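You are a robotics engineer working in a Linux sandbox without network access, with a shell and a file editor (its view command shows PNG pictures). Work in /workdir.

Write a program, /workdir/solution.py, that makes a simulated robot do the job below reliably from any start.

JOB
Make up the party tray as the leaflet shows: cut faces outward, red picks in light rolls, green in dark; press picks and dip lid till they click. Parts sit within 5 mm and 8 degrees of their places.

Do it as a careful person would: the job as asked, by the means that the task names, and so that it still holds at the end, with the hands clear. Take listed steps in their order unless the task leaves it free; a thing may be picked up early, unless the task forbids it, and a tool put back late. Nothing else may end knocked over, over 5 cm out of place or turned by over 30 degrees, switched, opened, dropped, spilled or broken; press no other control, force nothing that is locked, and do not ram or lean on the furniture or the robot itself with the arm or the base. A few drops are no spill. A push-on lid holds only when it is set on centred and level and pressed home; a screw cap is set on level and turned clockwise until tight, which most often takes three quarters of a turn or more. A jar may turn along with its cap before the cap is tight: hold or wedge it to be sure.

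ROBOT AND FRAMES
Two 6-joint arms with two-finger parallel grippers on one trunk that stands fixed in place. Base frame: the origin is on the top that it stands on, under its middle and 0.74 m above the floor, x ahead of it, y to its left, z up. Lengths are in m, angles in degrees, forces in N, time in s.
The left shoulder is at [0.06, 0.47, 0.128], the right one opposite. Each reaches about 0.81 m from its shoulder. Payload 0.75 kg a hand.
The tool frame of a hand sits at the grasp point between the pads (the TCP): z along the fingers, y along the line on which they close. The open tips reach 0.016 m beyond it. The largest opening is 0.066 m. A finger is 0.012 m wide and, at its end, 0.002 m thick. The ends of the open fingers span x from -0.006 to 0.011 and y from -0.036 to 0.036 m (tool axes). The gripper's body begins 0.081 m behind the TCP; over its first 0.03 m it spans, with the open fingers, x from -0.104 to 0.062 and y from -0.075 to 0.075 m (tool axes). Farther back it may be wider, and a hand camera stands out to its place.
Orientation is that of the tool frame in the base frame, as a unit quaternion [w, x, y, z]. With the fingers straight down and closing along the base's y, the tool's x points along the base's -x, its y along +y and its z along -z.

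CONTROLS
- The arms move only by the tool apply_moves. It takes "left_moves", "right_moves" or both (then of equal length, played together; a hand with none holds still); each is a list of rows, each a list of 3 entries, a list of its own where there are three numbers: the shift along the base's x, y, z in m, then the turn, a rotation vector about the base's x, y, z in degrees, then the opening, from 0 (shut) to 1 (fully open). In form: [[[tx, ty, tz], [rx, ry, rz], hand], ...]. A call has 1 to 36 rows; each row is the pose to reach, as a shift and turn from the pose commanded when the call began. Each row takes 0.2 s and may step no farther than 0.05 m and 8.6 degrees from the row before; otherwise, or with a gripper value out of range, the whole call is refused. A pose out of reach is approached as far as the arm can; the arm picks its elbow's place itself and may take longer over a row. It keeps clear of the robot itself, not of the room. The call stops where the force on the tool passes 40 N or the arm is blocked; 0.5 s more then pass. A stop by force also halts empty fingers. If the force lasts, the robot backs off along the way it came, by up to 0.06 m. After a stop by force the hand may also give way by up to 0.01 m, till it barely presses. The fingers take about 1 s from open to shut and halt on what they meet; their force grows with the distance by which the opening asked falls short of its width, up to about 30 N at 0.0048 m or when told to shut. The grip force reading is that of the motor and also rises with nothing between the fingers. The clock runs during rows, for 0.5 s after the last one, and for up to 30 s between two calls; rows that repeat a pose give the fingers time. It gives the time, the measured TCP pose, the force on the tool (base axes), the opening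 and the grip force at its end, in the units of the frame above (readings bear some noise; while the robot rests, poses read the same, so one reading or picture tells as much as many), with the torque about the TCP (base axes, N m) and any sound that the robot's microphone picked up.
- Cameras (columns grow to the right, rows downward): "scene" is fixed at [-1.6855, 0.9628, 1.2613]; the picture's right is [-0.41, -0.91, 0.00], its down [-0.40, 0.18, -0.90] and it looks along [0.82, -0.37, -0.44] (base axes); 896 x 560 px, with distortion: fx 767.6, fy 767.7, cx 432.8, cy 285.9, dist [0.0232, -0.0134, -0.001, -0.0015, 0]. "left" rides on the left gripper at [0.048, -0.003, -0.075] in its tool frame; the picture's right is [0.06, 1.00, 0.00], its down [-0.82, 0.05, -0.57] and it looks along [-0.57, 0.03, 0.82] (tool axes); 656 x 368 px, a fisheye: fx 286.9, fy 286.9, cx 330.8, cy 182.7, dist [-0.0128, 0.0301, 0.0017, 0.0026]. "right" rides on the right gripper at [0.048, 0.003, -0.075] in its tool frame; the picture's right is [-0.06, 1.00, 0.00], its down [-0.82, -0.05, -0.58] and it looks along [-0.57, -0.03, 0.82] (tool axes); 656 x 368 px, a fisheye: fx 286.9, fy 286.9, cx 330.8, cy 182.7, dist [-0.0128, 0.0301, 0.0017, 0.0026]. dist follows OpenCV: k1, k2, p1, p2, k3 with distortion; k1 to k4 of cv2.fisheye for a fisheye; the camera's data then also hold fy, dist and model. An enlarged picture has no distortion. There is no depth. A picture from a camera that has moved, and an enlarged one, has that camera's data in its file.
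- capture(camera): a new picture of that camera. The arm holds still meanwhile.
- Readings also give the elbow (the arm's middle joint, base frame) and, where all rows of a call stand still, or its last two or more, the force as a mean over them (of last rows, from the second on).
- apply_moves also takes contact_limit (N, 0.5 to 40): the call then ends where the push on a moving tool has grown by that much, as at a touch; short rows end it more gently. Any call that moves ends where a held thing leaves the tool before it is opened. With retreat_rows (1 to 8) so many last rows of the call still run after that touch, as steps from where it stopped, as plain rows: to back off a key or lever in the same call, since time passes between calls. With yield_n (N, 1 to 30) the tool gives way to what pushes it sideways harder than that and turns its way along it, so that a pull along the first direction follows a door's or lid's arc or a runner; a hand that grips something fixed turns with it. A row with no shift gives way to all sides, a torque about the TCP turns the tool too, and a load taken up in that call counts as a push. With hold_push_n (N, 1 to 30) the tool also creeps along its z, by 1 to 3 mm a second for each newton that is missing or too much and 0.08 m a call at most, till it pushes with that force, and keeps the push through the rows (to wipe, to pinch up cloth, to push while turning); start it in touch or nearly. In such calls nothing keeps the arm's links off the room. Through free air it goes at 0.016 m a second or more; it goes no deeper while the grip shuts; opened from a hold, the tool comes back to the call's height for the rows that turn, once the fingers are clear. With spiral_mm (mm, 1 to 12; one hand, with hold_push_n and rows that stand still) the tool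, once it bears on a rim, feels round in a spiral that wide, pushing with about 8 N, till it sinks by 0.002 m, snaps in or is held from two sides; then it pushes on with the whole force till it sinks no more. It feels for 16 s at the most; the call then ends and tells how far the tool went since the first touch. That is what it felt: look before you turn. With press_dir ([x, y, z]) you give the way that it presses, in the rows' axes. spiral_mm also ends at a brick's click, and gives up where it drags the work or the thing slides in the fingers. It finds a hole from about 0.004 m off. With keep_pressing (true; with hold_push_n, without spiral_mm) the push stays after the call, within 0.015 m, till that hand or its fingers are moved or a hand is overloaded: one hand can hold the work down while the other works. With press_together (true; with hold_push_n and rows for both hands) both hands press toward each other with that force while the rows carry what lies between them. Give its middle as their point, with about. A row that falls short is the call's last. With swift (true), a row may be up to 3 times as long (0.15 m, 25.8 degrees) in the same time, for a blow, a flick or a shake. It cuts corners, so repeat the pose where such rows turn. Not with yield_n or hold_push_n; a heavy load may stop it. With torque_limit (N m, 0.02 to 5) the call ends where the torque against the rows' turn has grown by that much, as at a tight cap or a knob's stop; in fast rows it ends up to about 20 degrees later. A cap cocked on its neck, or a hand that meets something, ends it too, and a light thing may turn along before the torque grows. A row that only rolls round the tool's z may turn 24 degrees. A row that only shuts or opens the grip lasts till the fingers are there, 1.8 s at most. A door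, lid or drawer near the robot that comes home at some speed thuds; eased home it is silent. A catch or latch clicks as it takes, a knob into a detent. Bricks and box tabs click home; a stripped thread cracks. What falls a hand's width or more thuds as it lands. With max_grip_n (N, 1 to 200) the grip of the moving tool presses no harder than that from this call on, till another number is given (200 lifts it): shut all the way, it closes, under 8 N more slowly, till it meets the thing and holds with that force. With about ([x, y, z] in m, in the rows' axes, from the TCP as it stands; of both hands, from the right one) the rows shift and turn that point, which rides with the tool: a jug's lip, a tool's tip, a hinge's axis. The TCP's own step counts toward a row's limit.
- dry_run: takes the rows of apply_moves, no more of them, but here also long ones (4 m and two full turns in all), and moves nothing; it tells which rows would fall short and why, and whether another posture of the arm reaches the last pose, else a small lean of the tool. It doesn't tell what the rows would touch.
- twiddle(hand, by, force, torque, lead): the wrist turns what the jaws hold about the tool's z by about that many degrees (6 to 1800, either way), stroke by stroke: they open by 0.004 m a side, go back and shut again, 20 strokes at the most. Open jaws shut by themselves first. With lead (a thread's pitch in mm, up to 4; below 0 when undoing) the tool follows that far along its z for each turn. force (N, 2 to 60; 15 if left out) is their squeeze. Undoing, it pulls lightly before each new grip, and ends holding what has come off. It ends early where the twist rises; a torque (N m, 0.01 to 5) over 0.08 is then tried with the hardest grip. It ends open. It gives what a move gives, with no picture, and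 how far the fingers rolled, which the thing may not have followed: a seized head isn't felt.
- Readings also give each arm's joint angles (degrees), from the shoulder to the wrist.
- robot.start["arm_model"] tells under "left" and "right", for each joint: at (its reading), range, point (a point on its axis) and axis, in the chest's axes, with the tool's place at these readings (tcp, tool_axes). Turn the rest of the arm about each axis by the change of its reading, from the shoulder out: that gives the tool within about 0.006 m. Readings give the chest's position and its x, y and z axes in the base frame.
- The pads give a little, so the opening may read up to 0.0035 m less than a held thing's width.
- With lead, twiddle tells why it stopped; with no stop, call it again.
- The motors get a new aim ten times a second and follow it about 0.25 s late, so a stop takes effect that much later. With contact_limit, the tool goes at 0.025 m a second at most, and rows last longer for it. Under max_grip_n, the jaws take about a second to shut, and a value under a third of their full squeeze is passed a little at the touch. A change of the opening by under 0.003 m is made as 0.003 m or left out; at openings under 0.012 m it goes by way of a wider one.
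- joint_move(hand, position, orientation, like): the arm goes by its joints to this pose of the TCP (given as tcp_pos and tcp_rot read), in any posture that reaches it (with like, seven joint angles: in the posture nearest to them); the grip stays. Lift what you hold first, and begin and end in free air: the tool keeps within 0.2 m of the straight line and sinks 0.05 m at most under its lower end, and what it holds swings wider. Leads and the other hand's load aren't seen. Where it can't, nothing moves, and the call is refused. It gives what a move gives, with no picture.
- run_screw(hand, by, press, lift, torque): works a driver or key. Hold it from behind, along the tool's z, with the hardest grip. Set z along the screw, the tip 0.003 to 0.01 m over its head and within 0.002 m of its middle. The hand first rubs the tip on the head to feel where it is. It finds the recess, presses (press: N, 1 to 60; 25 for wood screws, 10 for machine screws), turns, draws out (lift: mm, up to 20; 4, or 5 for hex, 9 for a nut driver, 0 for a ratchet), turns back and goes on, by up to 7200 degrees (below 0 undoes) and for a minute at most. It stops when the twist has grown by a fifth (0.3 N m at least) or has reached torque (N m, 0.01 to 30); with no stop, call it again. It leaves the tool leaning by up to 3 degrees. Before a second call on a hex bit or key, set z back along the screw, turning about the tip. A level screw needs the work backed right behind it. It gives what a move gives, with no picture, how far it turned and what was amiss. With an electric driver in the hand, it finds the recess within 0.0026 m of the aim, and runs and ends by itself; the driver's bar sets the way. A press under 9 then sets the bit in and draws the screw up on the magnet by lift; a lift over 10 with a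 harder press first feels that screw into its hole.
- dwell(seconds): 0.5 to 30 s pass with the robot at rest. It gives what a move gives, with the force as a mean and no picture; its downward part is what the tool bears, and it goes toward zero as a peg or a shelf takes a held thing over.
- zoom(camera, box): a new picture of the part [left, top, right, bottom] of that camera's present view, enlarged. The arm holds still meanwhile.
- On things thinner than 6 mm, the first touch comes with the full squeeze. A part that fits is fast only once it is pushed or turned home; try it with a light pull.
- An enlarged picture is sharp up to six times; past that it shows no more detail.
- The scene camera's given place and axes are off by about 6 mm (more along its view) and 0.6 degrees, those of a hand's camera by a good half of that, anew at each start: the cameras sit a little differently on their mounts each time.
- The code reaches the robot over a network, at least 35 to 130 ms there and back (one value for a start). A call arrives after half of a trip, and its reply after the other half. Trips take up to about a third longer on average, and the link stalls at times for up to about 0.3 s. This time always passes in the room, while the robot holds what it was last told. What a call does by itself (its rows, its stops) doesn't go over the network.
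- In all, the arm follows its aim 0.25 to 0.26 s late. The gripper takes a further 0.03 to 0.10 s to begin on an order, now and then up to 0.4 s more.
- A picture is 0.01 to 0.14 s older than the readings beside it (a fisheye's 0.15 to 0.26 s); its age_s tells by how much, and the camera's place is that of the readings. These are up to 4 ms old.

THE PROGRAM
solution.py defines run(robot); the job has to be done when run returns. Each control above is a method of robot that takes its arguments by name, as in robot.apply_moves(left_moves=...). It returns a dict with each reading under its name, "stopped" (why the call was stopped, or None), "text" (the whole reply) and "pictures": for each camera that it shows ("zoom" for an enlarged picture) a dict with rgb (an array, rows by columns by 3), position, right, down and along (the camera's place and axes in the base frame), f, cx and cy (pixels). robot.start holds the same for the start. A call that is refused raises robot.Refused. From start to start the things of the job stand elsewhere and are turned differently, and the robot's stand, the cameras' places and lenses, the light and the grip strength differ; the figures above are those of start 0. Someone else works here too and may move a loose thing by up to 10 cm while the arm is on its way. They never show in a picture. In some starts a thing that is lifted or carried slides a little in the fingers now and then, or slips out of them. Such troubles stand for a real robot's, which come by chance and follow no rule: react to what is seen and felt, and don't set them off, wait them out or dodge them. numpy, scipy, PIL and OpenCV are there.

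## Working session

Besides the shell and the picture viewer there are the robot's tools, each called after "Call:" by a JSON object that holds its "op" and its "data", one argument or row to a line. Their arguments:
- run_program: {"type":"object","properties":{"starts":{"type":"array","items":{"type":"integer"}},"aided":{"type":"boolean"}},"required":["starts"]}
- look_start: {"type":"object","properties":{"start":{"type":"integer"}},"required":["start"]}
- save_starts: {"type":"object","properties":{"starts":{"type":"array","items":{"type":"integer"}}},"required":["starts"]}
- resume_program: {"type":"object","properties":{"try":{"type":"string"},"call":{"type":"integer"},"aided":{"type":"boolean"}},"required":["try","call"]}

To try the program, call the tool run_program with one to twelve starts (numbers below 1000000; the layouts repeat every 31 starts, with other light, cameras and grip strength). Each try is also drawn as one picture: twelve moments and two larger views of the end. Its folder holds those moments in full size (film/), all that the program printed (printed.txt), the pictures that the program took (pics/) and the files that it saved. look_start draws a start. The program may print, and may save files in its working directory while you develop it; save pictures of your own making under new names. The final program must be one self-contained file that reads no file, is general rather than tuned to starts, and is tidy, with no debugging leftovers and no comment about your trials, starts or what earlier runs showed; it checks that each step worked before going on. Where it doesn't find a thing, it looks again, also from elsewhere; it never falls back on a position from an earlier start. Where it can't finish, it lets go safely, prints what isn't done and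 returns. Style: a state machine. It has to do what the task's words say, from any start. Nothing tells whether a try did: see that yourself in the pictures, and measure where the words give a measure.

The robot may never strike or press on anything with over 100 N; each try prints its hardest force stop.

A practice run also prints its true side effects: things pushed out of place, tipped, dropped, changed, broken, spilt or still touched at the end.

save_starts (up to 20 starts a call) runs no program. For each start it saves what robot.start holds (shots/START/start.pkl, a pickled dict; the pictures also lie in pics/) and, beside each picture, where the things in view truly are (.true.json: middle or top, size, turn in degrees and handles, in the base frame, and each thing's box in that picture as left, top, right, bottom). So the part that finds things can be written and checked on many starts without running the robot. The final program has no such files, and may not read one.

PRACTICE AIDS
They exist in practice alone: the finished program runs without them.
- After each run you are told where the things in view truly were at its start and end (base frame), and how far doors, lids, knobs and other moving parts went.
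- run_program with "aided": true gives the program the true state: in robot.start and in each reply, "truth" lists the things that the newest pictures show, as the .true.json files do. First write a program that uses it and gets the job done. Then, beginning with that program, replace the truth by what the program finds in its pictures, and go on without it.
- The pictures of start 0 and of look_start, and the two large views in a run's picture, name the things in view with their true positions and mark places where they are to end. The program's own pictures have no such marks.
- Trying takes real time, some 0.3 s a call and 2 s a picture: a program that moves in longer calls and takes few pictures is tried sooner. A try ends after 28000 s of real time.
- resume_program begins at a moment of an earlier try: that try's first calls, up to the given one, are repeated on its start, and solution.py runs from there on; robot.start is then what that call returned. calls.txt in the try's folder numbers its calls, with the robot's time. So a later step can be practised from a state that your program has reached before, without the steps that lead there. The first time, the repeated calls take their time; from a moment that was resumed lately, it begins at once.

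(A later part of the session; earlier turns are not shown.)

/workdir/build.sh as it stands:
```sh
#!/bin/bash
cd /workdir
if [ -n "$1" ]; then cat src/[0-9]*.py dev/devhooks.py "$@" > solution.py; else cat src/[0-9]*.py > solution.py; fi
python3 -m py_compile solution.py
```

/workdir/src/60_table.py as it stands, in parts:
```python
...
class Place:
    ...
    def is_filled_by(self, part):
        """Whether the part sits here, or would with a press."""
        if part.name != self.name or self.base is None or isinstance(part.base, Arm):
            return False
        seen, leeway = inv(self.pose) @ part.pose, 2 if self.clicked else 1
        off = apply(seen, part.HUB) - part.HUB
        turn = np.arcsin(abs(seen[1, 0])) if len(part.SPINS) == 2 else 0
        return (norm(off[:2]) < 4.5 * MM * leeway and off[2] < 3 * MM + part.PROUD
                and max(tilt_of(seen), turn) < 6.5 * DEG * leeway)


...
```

```bash
cd /workdir && sed -i 's/turn = np.arcsin(abs(seen\[1, 0\])) if/turn = heading(np.abs(seen[:3, 0])) if/' src/60_table.py; cat > dev/p1sum.py <<'EOF'
import sys
for l in sys.stdin:
    w=l.split()
    if w and w[0].isdigit(): print(*w[:2],len(w)-2,*[x for x in w[2:] if '=' not in x or float(x.split('=')[1])>1.9])
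EOF
cat /tmp/a.txt /tmp/b.txt | python3 dev/p1sum.py
```

```text
0 6s 14
1 6s 14 lL-60:2/-30=2.6
2 6s 14 lL-60:2/-40=6.7 dL0:0/-35=3.8
3 6s 14
4 6s 14 lL-60:2/-20=2.4
5 6s 14 lL-60:2/-30=5.0
6 5s 14
7 6s 15 lLSTAGE:0/0=2.7
8 6s 14 lL-60:2/40=6.3
9 7s 15 lLSTAGE:0/0=2.5
10 6s 14 lL-60:2/-25=2.1
11 6s 14 lL-60:2/-25=2.4
12 6s 14 lL-60:2/-30=2.2
13 6s 14 lL-60:2/-30=2.6
14 7s 15 lLSTAGE:0/15=2.7 dL-120:0/35=2.3
15 7s 15 lLSTAGE:2/10=4.1
16 7s 14 lL-60:2/-40=6.5 dL0:0/35=2.9
17 6s 14 lL-60:2/-30=2.6
18 6s 14 lL-60:2/-40=6.8 dL0:0/40=4.1
19 8s 15 lLSTAGE:0/0=2.5
20 8s 15 lLSTAGE:0/-10=2.6 dL-120:0/40=6.1
21 7s 15 lLSTAGE:0/-25=3.5
22 6s 14 lL-60:2/-30=2.2
23 7s 15 lLSTAGE:0/10=2.7 dL0:0/35=2.9
24 6s 14 lL-60:2/-30=3.0
25 6s 14 lL-60:2/-30=2.4
26 6s 14 lL-60:2/-30=2.2
27 6s 14 lL-60:2/-25=2.7
28 6s 14 lL-60:2/-25=3.9
29 6s 14 lL-60:2/-20=3.4
30 6s 14 lR-60:2/-20=2.0
```

```bash
cd /workdir && cat build.sh && wc -l src/* dev/*.py
```

```text
#!/bin/bash
# ./build.sh            final file
# ./build.sh dev [ckpt [STATE]]   with the tracer (optionally resuming from a checkpoint)
cd /workdir
if [ -n "$1" ]; then cat src/[0-9]*.py dev/devhooks.py > solution.py
  [ -n "$2" ] && echo "RESUME='/workdir/$2'" >> solution.py
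  [ -n "$3" ] && echo "FIRST='$3'" >> solution.py
else cat src/[0-9]*.py > solution.py; fi
python3 -m py_compile solution.py
   162 src/10_geometry.py
    67 src/20_kinematics.py
   198 src/30_picture.py
   116 src/35_overhead.py
   141 src/40_things.py
   248 src/45_parts.py
   177 src/50_arm.py
    83 src/55_calibration.py
   191 src/60_table.py
   133 src/70_planner.py
   312 src/80_job.py
    97 dev/45_old.py
    40 dev/base0.py
    29 dev/boot.py
    24 dev/cal.py
    27 dev/cal2.py
    18 dev/cal3.py
    30 dev/common.py
    33 dev/design.py
   121 dev/devhooks.py
    31 dev/dims.py
    21 dev/e1.py
    32 dev/e2.py
    28 dev/e3.py
    14 dev/e4.py
    14 dev/e5.py
    35 dev/e6.py
    20 dev/e7.py
    10 dev/e8.py
    12 dev/e9.py
    41 dev/kin0.py
    55 dev/lib.py
    21 dev/m1.py
    26 dev/m2.py
    22 dev/m3.py
    17 dev/m4.py
    45 dev/mech.py
    15 dev/mont.py
    43 dev/p1.py
     4 dev/p1sum.py
    52 dev/plat.py
    13 dev/show.py
    11 dev/t1.py
     4 dev/t2.py
    17 dev/t3.py
    16 dev/t4.py
     8 dev/t5.py
    11 dev/t6.py
    10 dev/t7.py
     8 dev/t8.py
    10 dev/t9.py
  2913 total
```

```bash
cd /workdir && cat src/80_job.py
```

```text
# ----------------------------------------------------------------- the job

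class State(Enum):
    CALIBRATE = auto()
    SURVEY = auto()
    CHOOSE = auto()
    APPROACH = auto()
    GRASP = auto()
    CARRY = auto()
    LINE_UP = auto()
    SET_DOWN = auto()
    PRESS = auto()
    CHECK = auto()
    INSPECT = auto()
    RECOVER = auto()
    DONE = auto()
    GIVE_UP = auto()


class TrayMaker:
    """The state machine: each state is a method that gives the next state or raises Trouble."""

    # Poses of the left hand as x, y, z, yaw and lean; the right hand takes their mirror images.
    PARK = (0.26, 0.52, 0.26, 0, 0)
    SIDE_VIEWS = ((0.41, 0.49, 0.33, 40, 5), (0.41, 0.48, 0.33, 0, 20), (0.26, 0.50, 0.33, -100, 0))
    PLATTER_VIEWS = ((0.38, 0.05, 0.18, -100, 20), (0.40, 0.17, 0.29, -60, 0), (0.30, 0.20, 0.31, -20, 0),
                     (0.24, 0.08, 0.30, 40, 0), (0.26, 0.06, 0.18, -30, 40))
    ELSEWHERE = ((0, 0, 0, 0, 0), (-0.03, 0.05, -0.02, 12, 4), (0.02, 0.07, 0.01, -12, -4))
    TRIES_PER_PLACE = 6

    def __init__(self, robot):
        self.arms = Arm(robot, "left"), Arm(robot, "right")
        self.table = Table()
        self.planner = Planner(self.table, self.arms)
        self.arm = self.move = self.goal = None
        self.part = self.place = None
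        self.pictures, self.tours = [], 0
        self.inspected = set()
        self.setbacks, self.reason = Counter(), ""

    def run(self):
        state = State.CALIBRATE
        while state not in (State.DONE, State.GIVE_UP):
            try:
                state = getattr(self, state.name.lower())()
            except Trouble as trouble:
                state = self.setback(str(trouble), State.RECOVER)
        self.withdraw()
        if state is State.GIVE_UP:
            left = Counter(place.name for place in self.pending)
            print(f"Not done: {', '.join(f'{count} x {name}' for name, count in left.items()) or 'the last check'} ({self.reason}).")

    def setback(self, reason, state):
        """Go on to that state, unless too much has gone wrong without progress."""
        self.reason = reason
        self.setbacks[len(self.pending)] += 1
        return state if self.setbacks[len(self.pending)] < self.TRIES_PER_PLACE else State.GIVE_UP

    @property
    def pending(self):
        return [place for place in self.table.places if not place.done]

    # Getting about

    def go(self, arm, pose):
        """Take an arm to a pose; the other one gets out of the way first."""
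        if self.arm not in (None, arm):
            self.park(self.arm)
        self.arm = arm
        for q in self.planner.route(arm, pose):
            arm.swing(q)

    def park(self, arm):
        self.go(arm, arm.station(*self.PARK))

    def tour(self, arms, views):
        """Wide pictures from those views, shifted a little from one tour to the next."""
        shift, pictures = self.ELSEWHERE[self.tours % len(self.ELSEWHERE)], []
        self.tours += 1
        for arm in sorted(arms, key=lambda arm: arm is not self.arm):
            for view in views[::-1] if arm is self.arm and self.tours > 1 else views:
                pose = arm.station(*np.add(view, shift))
                self.go(arm, pose if arm.spare(pose) > 0 else arm.station(*view))
                pictures.append(arm.photograph(Arm.WIDE))
        return pictures

    def look_at_place(self):
        """A close picture; if the hand is at a place, the platter and what the place lies on are fitted in it."""
        picture = self.arm.photograph()
        if self.place:
            self.table.sight_platter(picture)
            if isinstance(self.place.base, Roll):
                self.table.sight(self.place.base, [picture], 0.002, 0.0005, 0.01, 0.03)
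        return picture

    def tool_goal(self, height=0.0):
        """The tool pose that puts the held part that high over its goal."""
        return shifted((self.place.pose if self.place else self.move.rest) @ self.goal, UP * height) @ inv(self.part.local)

    # The states

    def calibrate(self):
        for arm in self.arms:
            arm.open(Arm.OPEN)
            self.park(arm)
        self.arm = None
        pictures = self.tour(self.arms, self.SIDE_VIEWS + self.PLATTER_VIEWS)
        self.table.platter.pose = calibrate(self.table.platter, pictures)
        self.pictures = pictures
        return State.SURVEY

    def survey(self):
        table = self.table
        pictures, self.pictures = self.pictures or self.tour(self.arms, self.SIDE_VIEWS + self.PLATTER_VIEWS), []
        table.find_platter(pictures)
        table.find_fixtures(pictures)
        table.confirm(table.parts, pictures)
        for kind in (Roll, Cup, Pick, Lid):
            table.search(kind, pictures)
        table.assign()
        missing = [part.name for part in table.parts if part.local is None]
        if missing and self.setbacks[len(self.pending)] < 2:
            return self.setback(f"the {missing[0]} is not found", State.SURVEY)
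        return State.CHOOSE

    def choose(self):
        pending = self.pending
        if self.table.held_by(self.arm):
            return State.CARRY
        if len(pending) in (6, 0) and len(pending) not in self.inspected:
            return State.INSPECT
        if not pending:
            return State.DONE
        places = [place for place in pending if place.name == pending[0].name]
        self.place = next((place for place in places if place.part and place.presses < 2), None)
        if self.place:
            self.part = self.place.part
            return State.PRESS
        self.move = self.planner.best_move(places)
        self.part, self.place = self.move.part, self.move.place
        return State.APPROACH

    def approach(self):
        arm, part, hold = self.move.arm, self.part, self.move.hold
        self.go(arm, backed(part.pose @ hold, Planner.BACK))
        arm.open(self.move.grip.opening * MM)
        planned, pictures = part.pose @ hold, [arm.photograph()]
        self.table.sight(part, pictures, 0.005, 0.003, 0.07, 0.1)
        change = between(planned, part.pose @ hold)
        if norm(change[:3]) > 8 * MM or norm(change[3:]) > 10 * DEG:
            return self.setback(f"the {part.name} keeps moving", State.CHOOSE)
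        arm.line(backed(part.pose @ hold, Planner.BACK / 2))
        arm.trim(backed(part.pose @ hold, Planner.BACK / 2), Arm.TIP, 1.2 * MM, 3 * MM, 2)
        self.table.sight(part, pictures + [arm.photograph()], 0.002, 0.002, 0.04, 0.05)
        return State.GRASP

    def grasp(self):
        arm, part, grip = self.arm, self.part, self.move.grip
        arm.line(part.pose @ self.move.hold, 0.03)
        arm.trim(part.pose @ self.move.hold, Arm.TIP, 0.8 * MM, 1.5 * MM, 3)
        arm.close(part.FORCE)
        if abs(arm.width - grip.width * MM) > 0.004:
            raise Trouble(f"the fingers did not close on the {part.name} as they should")
        part.attach(arm)
        part.local = shifted(part.local, [0, -apply(part.local, UP * grip.height * MM)[1], 0])
        part.squeeze(grip, arm.width)
        for place in self.table.places:
            if place is self.place or place.part is part:
                place.part, place.clicked, place.presses = None, False, 0
        arm.line(shifted(arm.pose, UP * part.RISE), 0.03)
        return State.CARRY

    def carry(self):
        arm, part = self.arm, self.part
        if self.place and self.place.base is None:
            raise Trouble(f"what the {part.name} goes on is missing")
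        pose = self.place.pose if self.place else self.move.rest
        goal = self.planner.goal(self.move, [pose])
        if goal is None:
            return self.put_aside()
        self.goal = inv(pose) @ goal
        over = next(self.planner.raised(arm, self.tool_goal(), [max(0.075 - goal[2, 3], part.RISE + 0.01), part.RISE]))
        self.go(arm, over)
        self.table.sight(part, [self.look_at_place()], 0.004, 0.004, 0.1, 0.04)
        goal = self.planner.goal(self.move, [self.place.pose if self.place else pose])
        if goal is None:
            return self.put_aside()
        self.goal = inv(self.place.pose if self.place else pose) @ goal
        return State.LINE_UP

    def put_aside(self):
        """The part sits in the hand so that it cannot go to its goal: choose a spot for a new grip."""
        part = self.part
        rests = self.planner.rests(part, self.table.relief(part), part.RESTS[not part.STANDS:])
        rest = self.planner.goal(self.move, rests) if rests else None
        if rest is None:
            raise Trouble(f"the {part.name} cannot be put down as it is held")
        self.place, self.move = None, self.move._replace(place=None, rest=rest)
        return self.setback(f"the {part.name} has slid in the fingers", State.CARRY)

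    def line_up(self):
        arm, part = self.arm, self.part
        self.go(arm, self.tool_goal(part.RISE))
        for height in (part.SINK + 0.009, part.SINK + 0.005):
            arm.line(self.tool_goal(height), 0.03)
            arm.trim(self.tool_goal(height), part.local[:3, 3], MM, 3 * MM, 2)
            self.table.sight(part, [self.look_at_place()], 0.002, 0.002, 0.04, 0.03)
        error = arm.trim(self.tool_goal(height), part.local[:3, 3], 0.6 * MM, 3 * MM)
        if norm(error[:2]) > 2 * MM:
            return self.setback(f"the {part.name} cannot be lined up", State.CARRY)
        return State.SET_DOWN

    def set_down(self):
        arm, part = self.arm, self.part
        arm.clicked = False
        if self.place and isinstance(part, Pick):
            entered = self.tool_goal(part.SINK - 0.008)
            if arm.land(entered) > 4.5 * MM:
                arm.line(self.tool_goal(part.RISE))
                return self.setback(f"the {part.name} missed its hole", State.CARRY)
            arm.trim(entered, Arm.TIP, MM, 5 * MM, 2)
        arm.land(self.tool_goal())
        if self.place and isinstance(part, Pick) and not arm.clicked:
            arm.press(Arm.TIP)
        if self.place:
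            self.place.clicked = arm.clicked
        self.let_go()
        return State.CHECK

    def let_go(self):
        self.part.attach(self.place.base if self.place else None)
        self.part.squeeze()
        self.arm.open(self.part.release(self.move.grip))

    def press(self):
        part, place = self.part, self.place
        arm, tool = self.planner.press(part)
        hold = inv(part.pose) @ tool
        self.go(arm, backed(tool, Planner.BACK))
        self.table.sight(part, [self.look_at_place()], 0.002, 0.002, 0.03, 0.03)
        arm.close(15)
        arm.line(shifted(part.pose @ hold, UP * 0.008))
        arm.trim(shifted(part.pose @ hold, UP * 0.008), Arm.TIP, 0.8 * MM, 3 * MM)
        arm.clicked = False
        place.presses += 1
        arm.land(part.pose @ hold)
        arm.press(Arm.TIP)
        place.clicked = arm.clicked
        if place.clicked:
            part.pose = shifted(part.pose, UP * (place.pose[2, 3] - part.pose[2, 3]))
        arm.line(shifted(arm.pose, UP * 0.012))
        return State.CHECK if place.clicked else self.setback(f"the {part.name} does not click", State.CHECK)

    def check(self):
        arm, part, place = self.arm, self.part, self.place
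        arm.line(backed(arm.pose, 0.04))
        if arm.opening == 0:
            arm.open(0.04)
        picture = self.look_at_place()
        self.table.sight(part, [picture], 0.003, 0.002, 0.06, 0.06)
        self.table.assign()
        if place and place.part is not part:
            return self.setback(f"the {part.name} does not sit in its place", State.CHOOSE)
        if place and not part.PROUD:
            self.bed(part, place, [picture])
        return State.CHOOSE

    def bed(self, part, place, pictures):
        """Fit a seated part again, knowing that it stands flat on the platter."""
        seen = inv(place.pose) @ part.pose
        part.pose = place.pose @ frame(rz(heading(seen[:3, 0])), apply(seen, part.HUB) * [1, 1, 0])
        self.table.sight(part, pictures, 0.002, 0.0003, 0.005, 0.04)

    def inspect(self):
        """Look the tray over from several sides: before the picks go in, and at the end."""
        stage, table = len(self.pending), self.table
        pictures = self.tour([self.arm], self.PLATTER_VIEWS)
        table.find_platter(pictures)
        table.confirm([place.part for place in table.places if place.part and not place.clicked], pictures)
        table.assign()
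        if len(self.pending) > stage:
            raise Trouble(f"a {self.pending[0].name} is not in its place")
        self.inspected.add(stage)
        return State.CHOOSE

    def recover(self):
        """Free the hand, and find out anew where everything is."""
        arm = self.arm
        load = self.table.held_by(arm)
        if load and arm.width < (self.move.grip.width - 6) * MM:
            load.squeeze()
            self.table.forget(load)
            load = None
        if not load:
            arm.open(min(arm.width + 0.014, Arm.OPEN))
        return State.SURVEY if self.table.platter.local is not None else State.CALIBRATE

    def withdraw(self):
        """Put down whatever is still held and take the hand away."""
        with suppress(Trouble):
            if self.table.held_by(self.arm):
                self.put_aside()
                self.goal = np.eye(4)
                self.go(self.arm, self.tool_goal(self.part.RISE))
                self.arm.land(self.tool_goal())
                self.let_go()
        with suppress(Trouble):
            self.park(self.arm)


def run(robot):
    TrayMaker(robot).run()
```

```bash
cd /workdir && cat src/50_arm.py src/45_parts.py
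```

```text
# --------------------------------------------------------------------- arm

class Arm:
    """One arm: poses are true poses, corrected by what the calibration has found."""

    OPEN, TIP, EYE = 0.066, np.array([0.0038, 0.0, 0.0165]), np.array([0.048, 0.0, -0.075])
    NEAR, WIDE = [150, 0, 510, 200], [110, 0, 550, 120]

    def __init__(self, robot, side):
        self.robot, self.side = robot, side
        self.sign = 1 if side == "left" else -1
        self.links = Linkage(robot.start, side)
        self.offset = np.zeros(6)
        self.slack = np.zeros(6)
        self.opening = 1.0
        self.clicked = False
        self.balance = np.ones(3, np.float32)
        self.read(robot.start)
        self.mount = inv(self.pose) @ camera_pose(robot.start["pictures"][side])

    @staticmethod
    def shape(width):
        """Points on the fingers, rail, motor mount, camera and wrist, in the tool frame."""
        z = np.r_[16.5, 13, np.arange(8, -82, -8)]
        back, front, thick = (np.interp(z, [-81, -28, -15, 16.5], sizes) for sizes in (
            [-25, -16.5, -12.5, -2], [25, 19, 16, 9.5], [42, 18, 12.5, 2.5]))
        finger = np.vstack([np.c_[back + (front - back) * x, thick * y, z] for x, y in lattice([0, 0.33, 0.67, 1], [0, 1])])
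        body = (block(np.linspace(-35, 35, 7), np.linspace(-75, 75, 13), [-81]), block((-35, 0, 35), (-75, -40, 40, 75), [-125]),
                block(np.linspace(-104, -45, 6), np.linspace(-30, 30, 6), [-81]), block([-104], (-30, 0, 30), [-125]),
                block((30, 42, 54, 66), np.linspace(-25, 25, 6), [-66]), block([66], np.linspace(-25, 25, 6), (-83, -100)),
                circle(0.04, -0.16, 8)[0], circle(0.04, -0.2, 8)[0])
        return np.vstack([finger_points(finger, width, -1), finger_points(finger, width, 1), *body])

    def read(self, reply):
        """Merge the joint and pose readings into fine joint angles, and listen for a click."""
        q = self.links.angles(reply[self.side + "_joint angles"])
        w, x, y, z = reply[self.side + "_tcp_rot"]
        pose = frame(Rotation.from_quat([x, y, z, w]).as_matrix(), reply[self.side + "_tcp_pos"])
        weight = np.repeat([1e4, 1400], 3)
        rows = np.vstack([self.links.jacobian(q) * weight[:, None], 1800 * np.eye(6)])
        error = np.r_[between(self.links.forward(q), pose) * weight, np.zeros(6)]
        self.q = q + np.linalg.lstsq(rows, error, rcond=None)[0]
        self.width = reply[self.side + "_gripper_width"]
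        self.force = np.array(reply[self.side + "_force"])
        self.clicked |= bool(re.search(r"heard:.*(snap|click)", reply.get("text", "")))

    def pose_at(self, q):
        return self.links.forward(q + self.offset)

    @property
    def pose(self):
        return self.pose_at(self.q)

    @property
    def aim(self):
        """Where the motors are taken to be aimed now."""
        return self.q + self.links.sag_and_stick(self.q)[0] + self.slack

    def solve(self, pose):
        """Joint readings that put the tool at a pose, or at each of many."""
        return self.links.inverse(pose) - self.offset

    def spare(self, pose):
        """How far the joints stay from their limits at a pose; below 0 it is out of reach."""
        q = self.solve(pose)
        return np.minimum(q - Linkage.LOW, Linkage.HIGH - q).min(-1)

    def station(self, x, y, z, yaw, lean):
        """A pose that is given for the left arm and mirrored for the right."""
        return frame(downward(self.sign * yaw * DEG, lean * DEG), [x, self.sign * y, z])

    def send(self, aims, start, **options):
        """Play a list of motor aims, given the aim that holds now."""
        origin = self.links.forward(start)
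        steps = [between(origin, self.links.forward(aim)) for aim in aims]
        rows = [[step[:3].tolist(), (step[3:] / DEG).tolist(), self.opening] for step in steps]
        try:
            reply = self.robot.apply_moves(**{self.side + "_moves": rows}, **options)
        except self.robot.Refused as refusal:
            raise Trouble(f"the {self.side} arm refused a move: {refusal}") from refusal
        self.read(reply)
        if reply["stopped"]:
            raise Stopped(f"the {self.side} arm stopped: {reply['stopped']}")

    def follow(self, path):
        """Run through joint positions, one a row, leading each motor by its sag and friction."""
        before, slack = self.q, self.slack
        aims, last = [], before
        for q in path:
            sag, stick = self.links.sag_and_stick(q)
            slack = np.clip(slack + 40 * (q - last), -stick, stick)
            aims.append(q + sag + slack)
            last = q
        self.send(aims + aims[-1:], self.aim)
        moved = self.q - before
        planned = np.abs(last - before) > 0.01 * DEG
        self.slack = np.where(~planned & (np.abs(moved) > 0.1 * DEG), np.sign(moved) * stick, slack)

    def rows_between(self, a, b, speed):
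        """How many rows it takes to swing from one joint position to another at that speed."""
        poses = self.links.forward(np.linspace(a, b, 9))
        steps = np.array([between(before, after) for before, after in zip(poses, poses[1:])])
        return 8 * max(norm(steps[:, :3]).max() / (0.2 * speed), norm(steps[:, 3:]).max() / (6 * DEG))

    def swing(self, goal, speed=0.16):
        """Go to joint positions along a straight line in joint space, easing in and out."""
        for left in range(int(np.ceil(self.rows_between(self.q, goal, speed) / 24 - 0.002)), 0, -1):
            start, end = self.q, self.q + (goal - self.q) / left
            count = int(np.ceil(self.rows_between(start, end, speed))) + 4
            pace = np.minimum(1, np.minimum(np.arange(1, count + 1), np.arange(count, 0, -1)) / 3)
            self.follow([start + (end - start) * t for t in np.cumsum(pace) / pace.sum()])

    def line(self, goal, speed=0.05):
        """Move the tool in a straight line."""
        start = self.pose
        step = between(start, goal)
        count = int(np.clip(np.ceil(max(norm(step[:3]) / (0.2 * speed), norm(step[3:]) / (4 * DEG))), 2, 33))
        poses = np.array([nudged(start, step * t) for t in np.r_[np.arange(1, count) / count, 1 - 0.3 / count, 1]])
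        if self.spare(poses).min() < -5 * DEG:
            raise Trouble(f"the {self.side} arm cannot reach along its line")
        self.follow(self.solve(poses))

    def trim(self, goal, point, within, height, tries=5):
        """Bring a point of the tool onto its goal, moving the sticky big joints only if need be."""
        for attempt in range(tries + 1):
            pose = self.pose
            error = np.r_[apply(goal, point) - apply(pose, point), between(pose, goal)[3:]]
            if attempt == tries or (norm(error[:2]) < within and abs(error[2]) < height and norm(error[3:]) < 1.2 * DEG):
                return error
            weight = 1 / np.array([within / 2, within / 2, height, 0.7 * DEG, 0.7 * DEG, 0.7 * DEG])
            jacobian = self.links.jacobian(self.q, point) * weight[:, None]
            free = np.ones(6, bool)
            for _ in range(2):
                step = np.zeros(6)
                rows = np.vstack([jacobian[:, free], np.diag(np.array([0.6, 1.0, 1.0, 0.3, 0.3, 0.3])[free]) / DEG])
                step[free] = np.linalg.lstsq(rows, np.r_[error * weight, np.zeros(free.sum())], rcond=None)[0]
                free = np.abs(step) > np.array([0.06, 0.08, 0.12, 0.04, 0.04, 0.2]) * DEG
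            self.follow([self.q + step * t for t in (0.3, 0.6, 0.85, 1)])

    def land(self, goal):
        """Come down lightly onto a pose at which something is met; gives the height that is left."""
        self.line(shifted(goal, -UP * MM), 0.025)
        gap = self.pose[2, 3] - goal[2, 3]
        if gap > 0.5 * MM and not self.clicked:
            self.line(shifted(self.pose, -UP * min(gap + MM, 3 * MM)), 0.025)
        return self.pose[2, 3] - goal[2, 3]

    def press(self, point):
        """Push that point of the tool down, harder step by step until it clicks, and ease off again."""
        rest = aim = self.aim
        per_newton = -self.links.jacobian(self.q, point)[2] / Linkage.STIFFNESS
        height = self.pose[2, 3]
        with suppress(Stopped):
            for force in range(5, 40, 4):
                if self.clicked or norm(self.force) > 36 or height - self.pose[2, 3] > 0.024:
                    break
                self.send(np.linspace(aim, rest + per_newton * force, 4)[[1, 2, 3, 3, 3]], aim)
                aim = rest + per_newton * force
            self.send(np.linspace(aim, rest, 5)[1:], aim)

    def open(self, width):
        if abs(width / self.OPEN - self.opening) > 0.01:
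            self.opening = min(width / self.OPEN, 1.0)
            self.send([self.q] * 3, self.q)

    def close(self, force):
        """Shut the fingers; they halt on what they meet and hold it with that force."""
        self.opening = 0.0
        self.send([self.q] * 5, self.q, max_grip_n=force)

    def photograph(self, box=NEAR):
        """An enlarged picture of part of the hand camera's view, once the picture has caught up."""
        time.sleep(0.25)
        data = self.robot.zoom(camera=self.side, box=box)["pictures"]["zoom"]
        return Picture(self, data["rgb"], data["f"], (data["cx"], data["cy"]))


# ------------------------------------------------------------------- parts

# A way to hold a part: the turn of the fingers about its z in degrees, and in mm the height on the
# part that meets the pads, how far down the fingers that is, the opening before and while it is held.
Grip = namedtuple("Grip", "turn height depth opening width cost")


class Part(Thing):
    """A loose thing; its pose has the origin in the middle of its underside, with z up.

    RESTS are the ways in which it can lie, upright first, each with the number of turns on the
    table that look different. SPINS are the turns about its own z that leave it the same.
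    SINK is how deep it goes into its place, PROUD how much of that may be left to a press, and
    RISE how far it is lifted straight up.
    """

    RESTS = ((np.eye(3), 1),)
    SPINS, STANDS = turns(36), True
    SINK, PROUD, RISE = 0.007, 0.0, 0.025

    def __init__(self, name):
        super().__init__(name)
        self.corners = np.vstack(self.PIECES)
        self.planes = ConvexHull(self.body).equations

    @property
    def body(self):
        """Corners of the part, without anything that sticks into other things."""
        return self.corners

    def contains(self, points):
        """Whether any of the points lies well inside the part."""
        return (apply(inv(self.pose), points) @ self.planes[:, :3].T + self.planes[:, 3]).max(1).min() < -4 * MM

    def resting(self, rotation, spot):
        """The pose in which the part, turned so, lies on a level floor with its hub over the spot."""
        return frame(rotation, spot - rotation @ self.HUB * [1, 1, 0] - UP * (self.corners @ rotation[2]).min())

    def lifted(self, relief):
        """The pose, raised a little if it seems to reach into what the part lies on."""
        body = apply(self.pose, self.body)
        return shifted(self.pose, UP * np.clip(np.max(relief.under(body) - body[:, 2]), 0, 4 * MM))

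    def period(self, rest):
        """The share of a full turn on the table after which the part, lying so, looks the same."""
        return 0.5 if len(self.SPINS) == 2 and abs(rest[2, 2]) > 0.99 else 1

    @staticmethod
    def release(grip):
        """The opening with which the fingers let go."""
        return min((grip.width + 14) * MM, Arm.OPEN)

    def holds(self, grip):
        """Tool poses in the part's frame for a grip, one for each lean about the line of closing."""
        rotations = downward(grip.turn * DEG, turns(72))
        return frame(rotations, UP * grip.height * MM - rotations @ [Arm.TIP[0], 0, grip.depth * MM])

    def awkward(self, holds):
        """What each of those holds costs, whatever the pose of the part."""
        return np.zeros(len(holds))

    def squeeze(self, grip=None, width=None):
        """Take note that the fingers press the part to that width, or that they have let it go."""

    def guesses(self, spot):
        """Poses with the hub at the spot, for each way to lie and each turn."""
        for rest, count in self.RESTS:
            for turn in turns(count) * self.period(rest):
                yield frame(rz(turn) @ rest, spot - rz(turn) @ rest @ self.HUB)

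    def rocked(self, pose):
        """The pose itself, and the same tilted a little about the hub to each side."""
        hub = frame(position=self.HUB)
        return [pose] + [pose @ hub @ frame(rz(turn) @ rx(11 * DEG) @ rz(-turn)) @ inv(hub) for turn in turns(4)]

    def spread(self, pose, shift, height, tilt, turn):
        """A spread for a fit; a round part is never turned about its own axis."""
        return [shift, shift, height, tilt, tilt, turn if len(self.SPINS) == 2 else 1e-4]

    def contour(self, pose, picture, count):
        return picture.contour([apply(pose, piece) for piece in self.PIECES], count)

    @staticmethod
    def faces(pose, picture, point, normal):
        """How squarely a face is turned to the camera: 1 head on, 0 edge on."""
        return unit(picture.eye - apply(pose, point)) @ pose[:3, :3] @ normal

    def identify(self, pose, masks):
        """The name of the part of this shape that has the colour seen at that pose."""
        return self.name

    @staticmethod
    def mean_over(points, masks, image):
        """The mean of an image of each picture over the points that the masks show."""
        shown = [(picture.read(image(picture), points), picture.read(mask, points)) for picture, mask in masks.items()]
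        return sum((values * seen).sum() for values, seen in shown) / max(sum(int(seen.sum()) for _, seen in shown), 1)


class Roll(Part):
    """A sandwich portion: crust along x, cut faces along y, a hole in its top."""

    HEIGHT, HUB = 0.056, UP * 0.028
    SPINS, FORCE = turns(2), 4
    GRIPS = Grip(0, 38, 8, 66, 44.7, 0), Grip(0, 38, 8, 58, 44.7, 0.8), Grip(90, 29, 8, 66, 52, 1.5)
    RESTS = ((np.eye(3), 6), (ry(np.pi / 2), 12), (rx(np.pi / 2), 12), (rx(np.pi), 6))
    CRUMB = ((25.6, 36), (25, 39.3), (23.1, 43.8), (19.9, 47.5), (15, 50.4), (7.8, 52), (0, 52.4))
    PIECES = (extruded(((20, 0), (24, 2.2), (26.8, 8), (28.1, 17), (28.1, 33.5), (27.1, 40), (25, 45.3), (21.5, 49.9),
                        (16.2, 53.4), (8.5, 55.5), (0, 56)), 24.5),)

    def __init__(self, name):
        super().__init__(name)
        self.squash = np.eye(4)

    def squeeze(self, grip=None, width=None):
        self.squash = np.eye(4)
        if grip:
            axis = 0 if grip.turn else 1
            self.squash[axis, axis] = min(1, width / np.ptp(self.corners[:, axis]))

    def spots(self, overhead):
        maps = overhead.patches(lambda picture: ramp(picture.tint(0, 2), 0.22, 0.42), [0.04], 0.022)
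        return [spot - UP * 0.006 for spot in overhead.peaks(maps, 0.5, 0.025, 10)]

    def identify(self, pose, masks):
        crown = apply(pose, block((-13, -9, 9, 13), (-16, -8, 8, 16), (54.5,)))
        views = {picture: mask for picture, mask in masks.items() if self.faces(pose, picture, UP * self.HEIGHT, UP) > 0.15}
        if not views:
            crown, views = apply(pose, block((-13, -9, 9, 13), (-16, -8, 8, 16), (0,))), masks
        warm, yellow = (self.mean_over(crown, views, lambda picture: picture.tint(more, 2)) for more in (0, 1))
        return None if warm < 0.3 else "light roll" if yellow > 0.57 * warm else "dark roll"

    def hole(self, pose, picture, reach, mask):
        """Edges of the hole, sought round the patch of the crust that stands out most."""
        offsets, scale = np.arange(-11, 11.1, 0.5) * MM, picture.scale(apply(pose, UP * self.HEIGHT))
        crust = lattice(offsets, offsets, [0.0555]).reshape(len(offsets), -1, 3)
        patch = np.log(picture.read(picture.colour, apply(pose, crust)) + 8)
        odd = cv2.blur(norm(patch - np.median(patch, (0, 1))), (13, 13)) * (norm(crust[..., :2]) < 3 * reach / scale)
        sought = reach > picture.f / 170 and picture.read(mask, apply(pose, crust)).all()
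        shift = crust.reshape(-1, 3)[odd.argmax()] * [1, 1, 0] * sought
        ring = self.line(pose @ frame(position=shift), picture, *circle(0.0046, 0.0559, 20))
        rows = picture.edges(picture.grey, *ring, min(reach, 2.5 * MM * scale), 1, 0.015, mask)
        rows[:, :3] -= pose[:3, :3] @ shift
        return rows

    def match(self, pose, picture, reach, mask):
        pose = pose @ self.squash
        near = min(reach, 4 * MM * picture.scale(pose[:3, 3]))
        image, sign = (picture.warm, -1) if reach > near else (picture.vivid if reach > picture.f / 170 else picture.colour, 0)
        rows = [picture.edges(image, *self.contour(pose, picture, 70), reach, sign, 0.05, mask)]
        if self.faces(pose, picture, UP * self.HEIGHT, UP) > 0.4:
            rows.append(self.hole(pose, picture, reach, mask))
        for side in (-1, 1):
            if self.faces(pose, picture, [0, side * 0.025, 0.045], [0, side, 0]) > 0.2:
                arc = extruded(self.CRUMB, 24.4)[1::2] * [1, side, 1]
                arc = np.vstack([arc[::2], arc[-3::-2]])
                outward = np.cross(unit(np.diff(arc, axis=0)), [0, 1, 0])
                seen = self.line(pose, picture, (arc[1:] + arc[:-1]) / 2, outward, np.array([0, 1, 0]))
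                rows.append(picture.edges(picture.grey, *seen, near, -1, 0.02, mask))
            if self.faces(pose, picture, [side * 0.028, 0, 0.034], [side, 0, 0.1]) > 0.1:
                lettuce = block([side * 28.2], np.linspace(-22, 22, 10), [33.8])
                seen = self.line(pose, picture, lettuce, UP, np.array([1, 0, 0]))
                rows.append(picture.edges(picture.green, *seen, reach, -1, 0.04, mask))
        return np.vstack(rows)


class Cup(Part):
    HEIGHT, HUB = 0.040, UP * 0.022
    GRIPS, FORCE = (Grip(0, 35, 8, 66, 51.1, 0),), 8
    RESTS = ((np.eye(3), 1), (ry(81 * DEG), 10), (rx(np.pi), 1))
    PIECES = (turned((20.1, 0), (25.1, 32)), turned((25.9, 32.3), (25.9, 39.5), (25.4, 40)))

    def spots(self, overhead):
        dip = overhead.patches(lambda picture: ramp(picture.tint(1, 2), 0.8, 1.1), [0.04], 0.016)
        return ([spot - UP * 0.012 for spot in overhead.peaks(dip, 0.2, 0.02, 3)]
                + list(overhead.peaks(overhead.rings([0.027], 0.018, 0.032), 0.04, 0.02, 11)))

    def match(self, pose, picture, reach, mask):
        rows = [picture.edges(picture.colour, *self.contour(pose, picture, 50), reach, 0, 0.03, mask)]
        if self.faces(pose, picture, UP * self.HEIGHT, UP) > 0.2:
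            rows.append(picture.edges(picture.blue, *self.line(pose, picture, *circle(0.0235, self.HEIGHT, 50)), reach, 1, 0.05, mask))
        return np.vstack(rows)


class Lid(Part):
    HEIGHT, HUB, PROUD = 0.010, UP * 0.005, 0.002
    GRIPS, FORCE = (Grip(0, 2.5, 16.5, 66, 56.8, 0), Grip(0, 4, 16.5, 66, 56.8, 0.5)), 10
    PIECES = (turned((29, 0), (28.8, 9), (28, 10)),)

    def spots(self, overhead):
        return list(overhead.peaks(overhead.rings([0.006, 0.014, 0.024, 0.036, 0.048, 0.064], 0.025, 0.032), 0.04, 0.025, 12))

    def identify(self, pose, masks):
        top = apply(pose, circle(0.018, self.HEIGHT, 12)[0])
        tone = self.mean_over(top, masks, lambda picture: picture.grey / np.median(picture.grey[picture.clear > 0]))
        return self.name if tone > 0.7 else None

    def match(self, pose, picture, reach, mask):
        points, pixels, normals = self.contour(pose, picture, 60)
        skirt = apply(inv(pose), points)[:, 2] < 0.005
        near = min(reach, 2 * MM * picture.scale(pose[:3, 3]))
        top = self.line(pose, picture, *circle(0.0285, 0.0095, 70))
        return np.vstack([picture.edges(picture.colour, *top, reach, 0, 0.012, mask),
                          picture.edges(picture.colour, points[skirt], pixels[skirt], normals[skirt], near, 0, 0.03, mask)])


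class Pick(Part):
    HEIGHT, HUB, STANDS = 0.072, UP * 0.0628, False
    SINK, PROUD, RISE = 0.0295, 0.022, 0.04
    GRIPS, FORCE = (Grip(0, 63, 11, 34, 11.7, 0), Grip(0, 63, 14.5, 26, 11.7, 1.5)), 25
    RESTS = ((np.eye(3), 1), (ry(85 * DEG), 20))
    PIECES = (turned((3.2, 53), (6.3, 56.7), (6.3, 69), (3.7, 72)), turned((0.5, 0), (1.4, 5), (1.4, 53)))

    @property
    def body(self):
        return self.PIECES[0]

    def awkward(self, holds):
        """The bead hides the point from a camera that looks down the shaft."""
        return 3 * ramp(-norm(apply(holds, Arm.EYE)[:, :2]), -0.035, -0.015)

    @staticmethod
    def redness(picture):
        """1 on a red bead, -1 on a green one."""
        return ramp(picture.tint(0, 1), 0.6, 0.9) - ramp(picture.tint(1, 0), 0.3, 0.55)

    def spots(self, overhead):
        maps = overhead.patches(lambda picture: np.abs(self.redness(picture)), np.arange(0.007, 0.125, 0.011), 0.005)
        return list(overhead.peaks(maps, 0.3, 0.005, 12))

    def identify(self, pose, masks):
        redness = self.mean_over(apply(pose, block((-2, 2), (-2, 2), (60, 66))), masks, self.redness)
        return None if abs(redness) < 0.4 else "red pick" if redness > 0 else "green pick"

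    def rocked(self, pose):
        return [pose] if self.stuck_in(pose) else super().rocked(pose)

    def stuck_in(self, pose):
        return tilt_of(pose) < 20 * DEG and not isinstance(self.base, Arm)

    def spread(self, pose, shift, height, tilt, turn):
        return super().spread(pose, shift, height, min(tilt, 0.01) if self.stuck_in(pose) else tilt, turn)

    def match(self, pose, picture, reach, mask):
        points, pixels, normals = self.contour(pose, picture, 50)
        shown = apply(inv(pose), points)[:, 2] > (0.033 if self.stuck_in(pose) else -1)
        return picture.edges(picture.colour, points[shown], pixels[shown], normals[shown], reach, 0, 0.04, mask)
```

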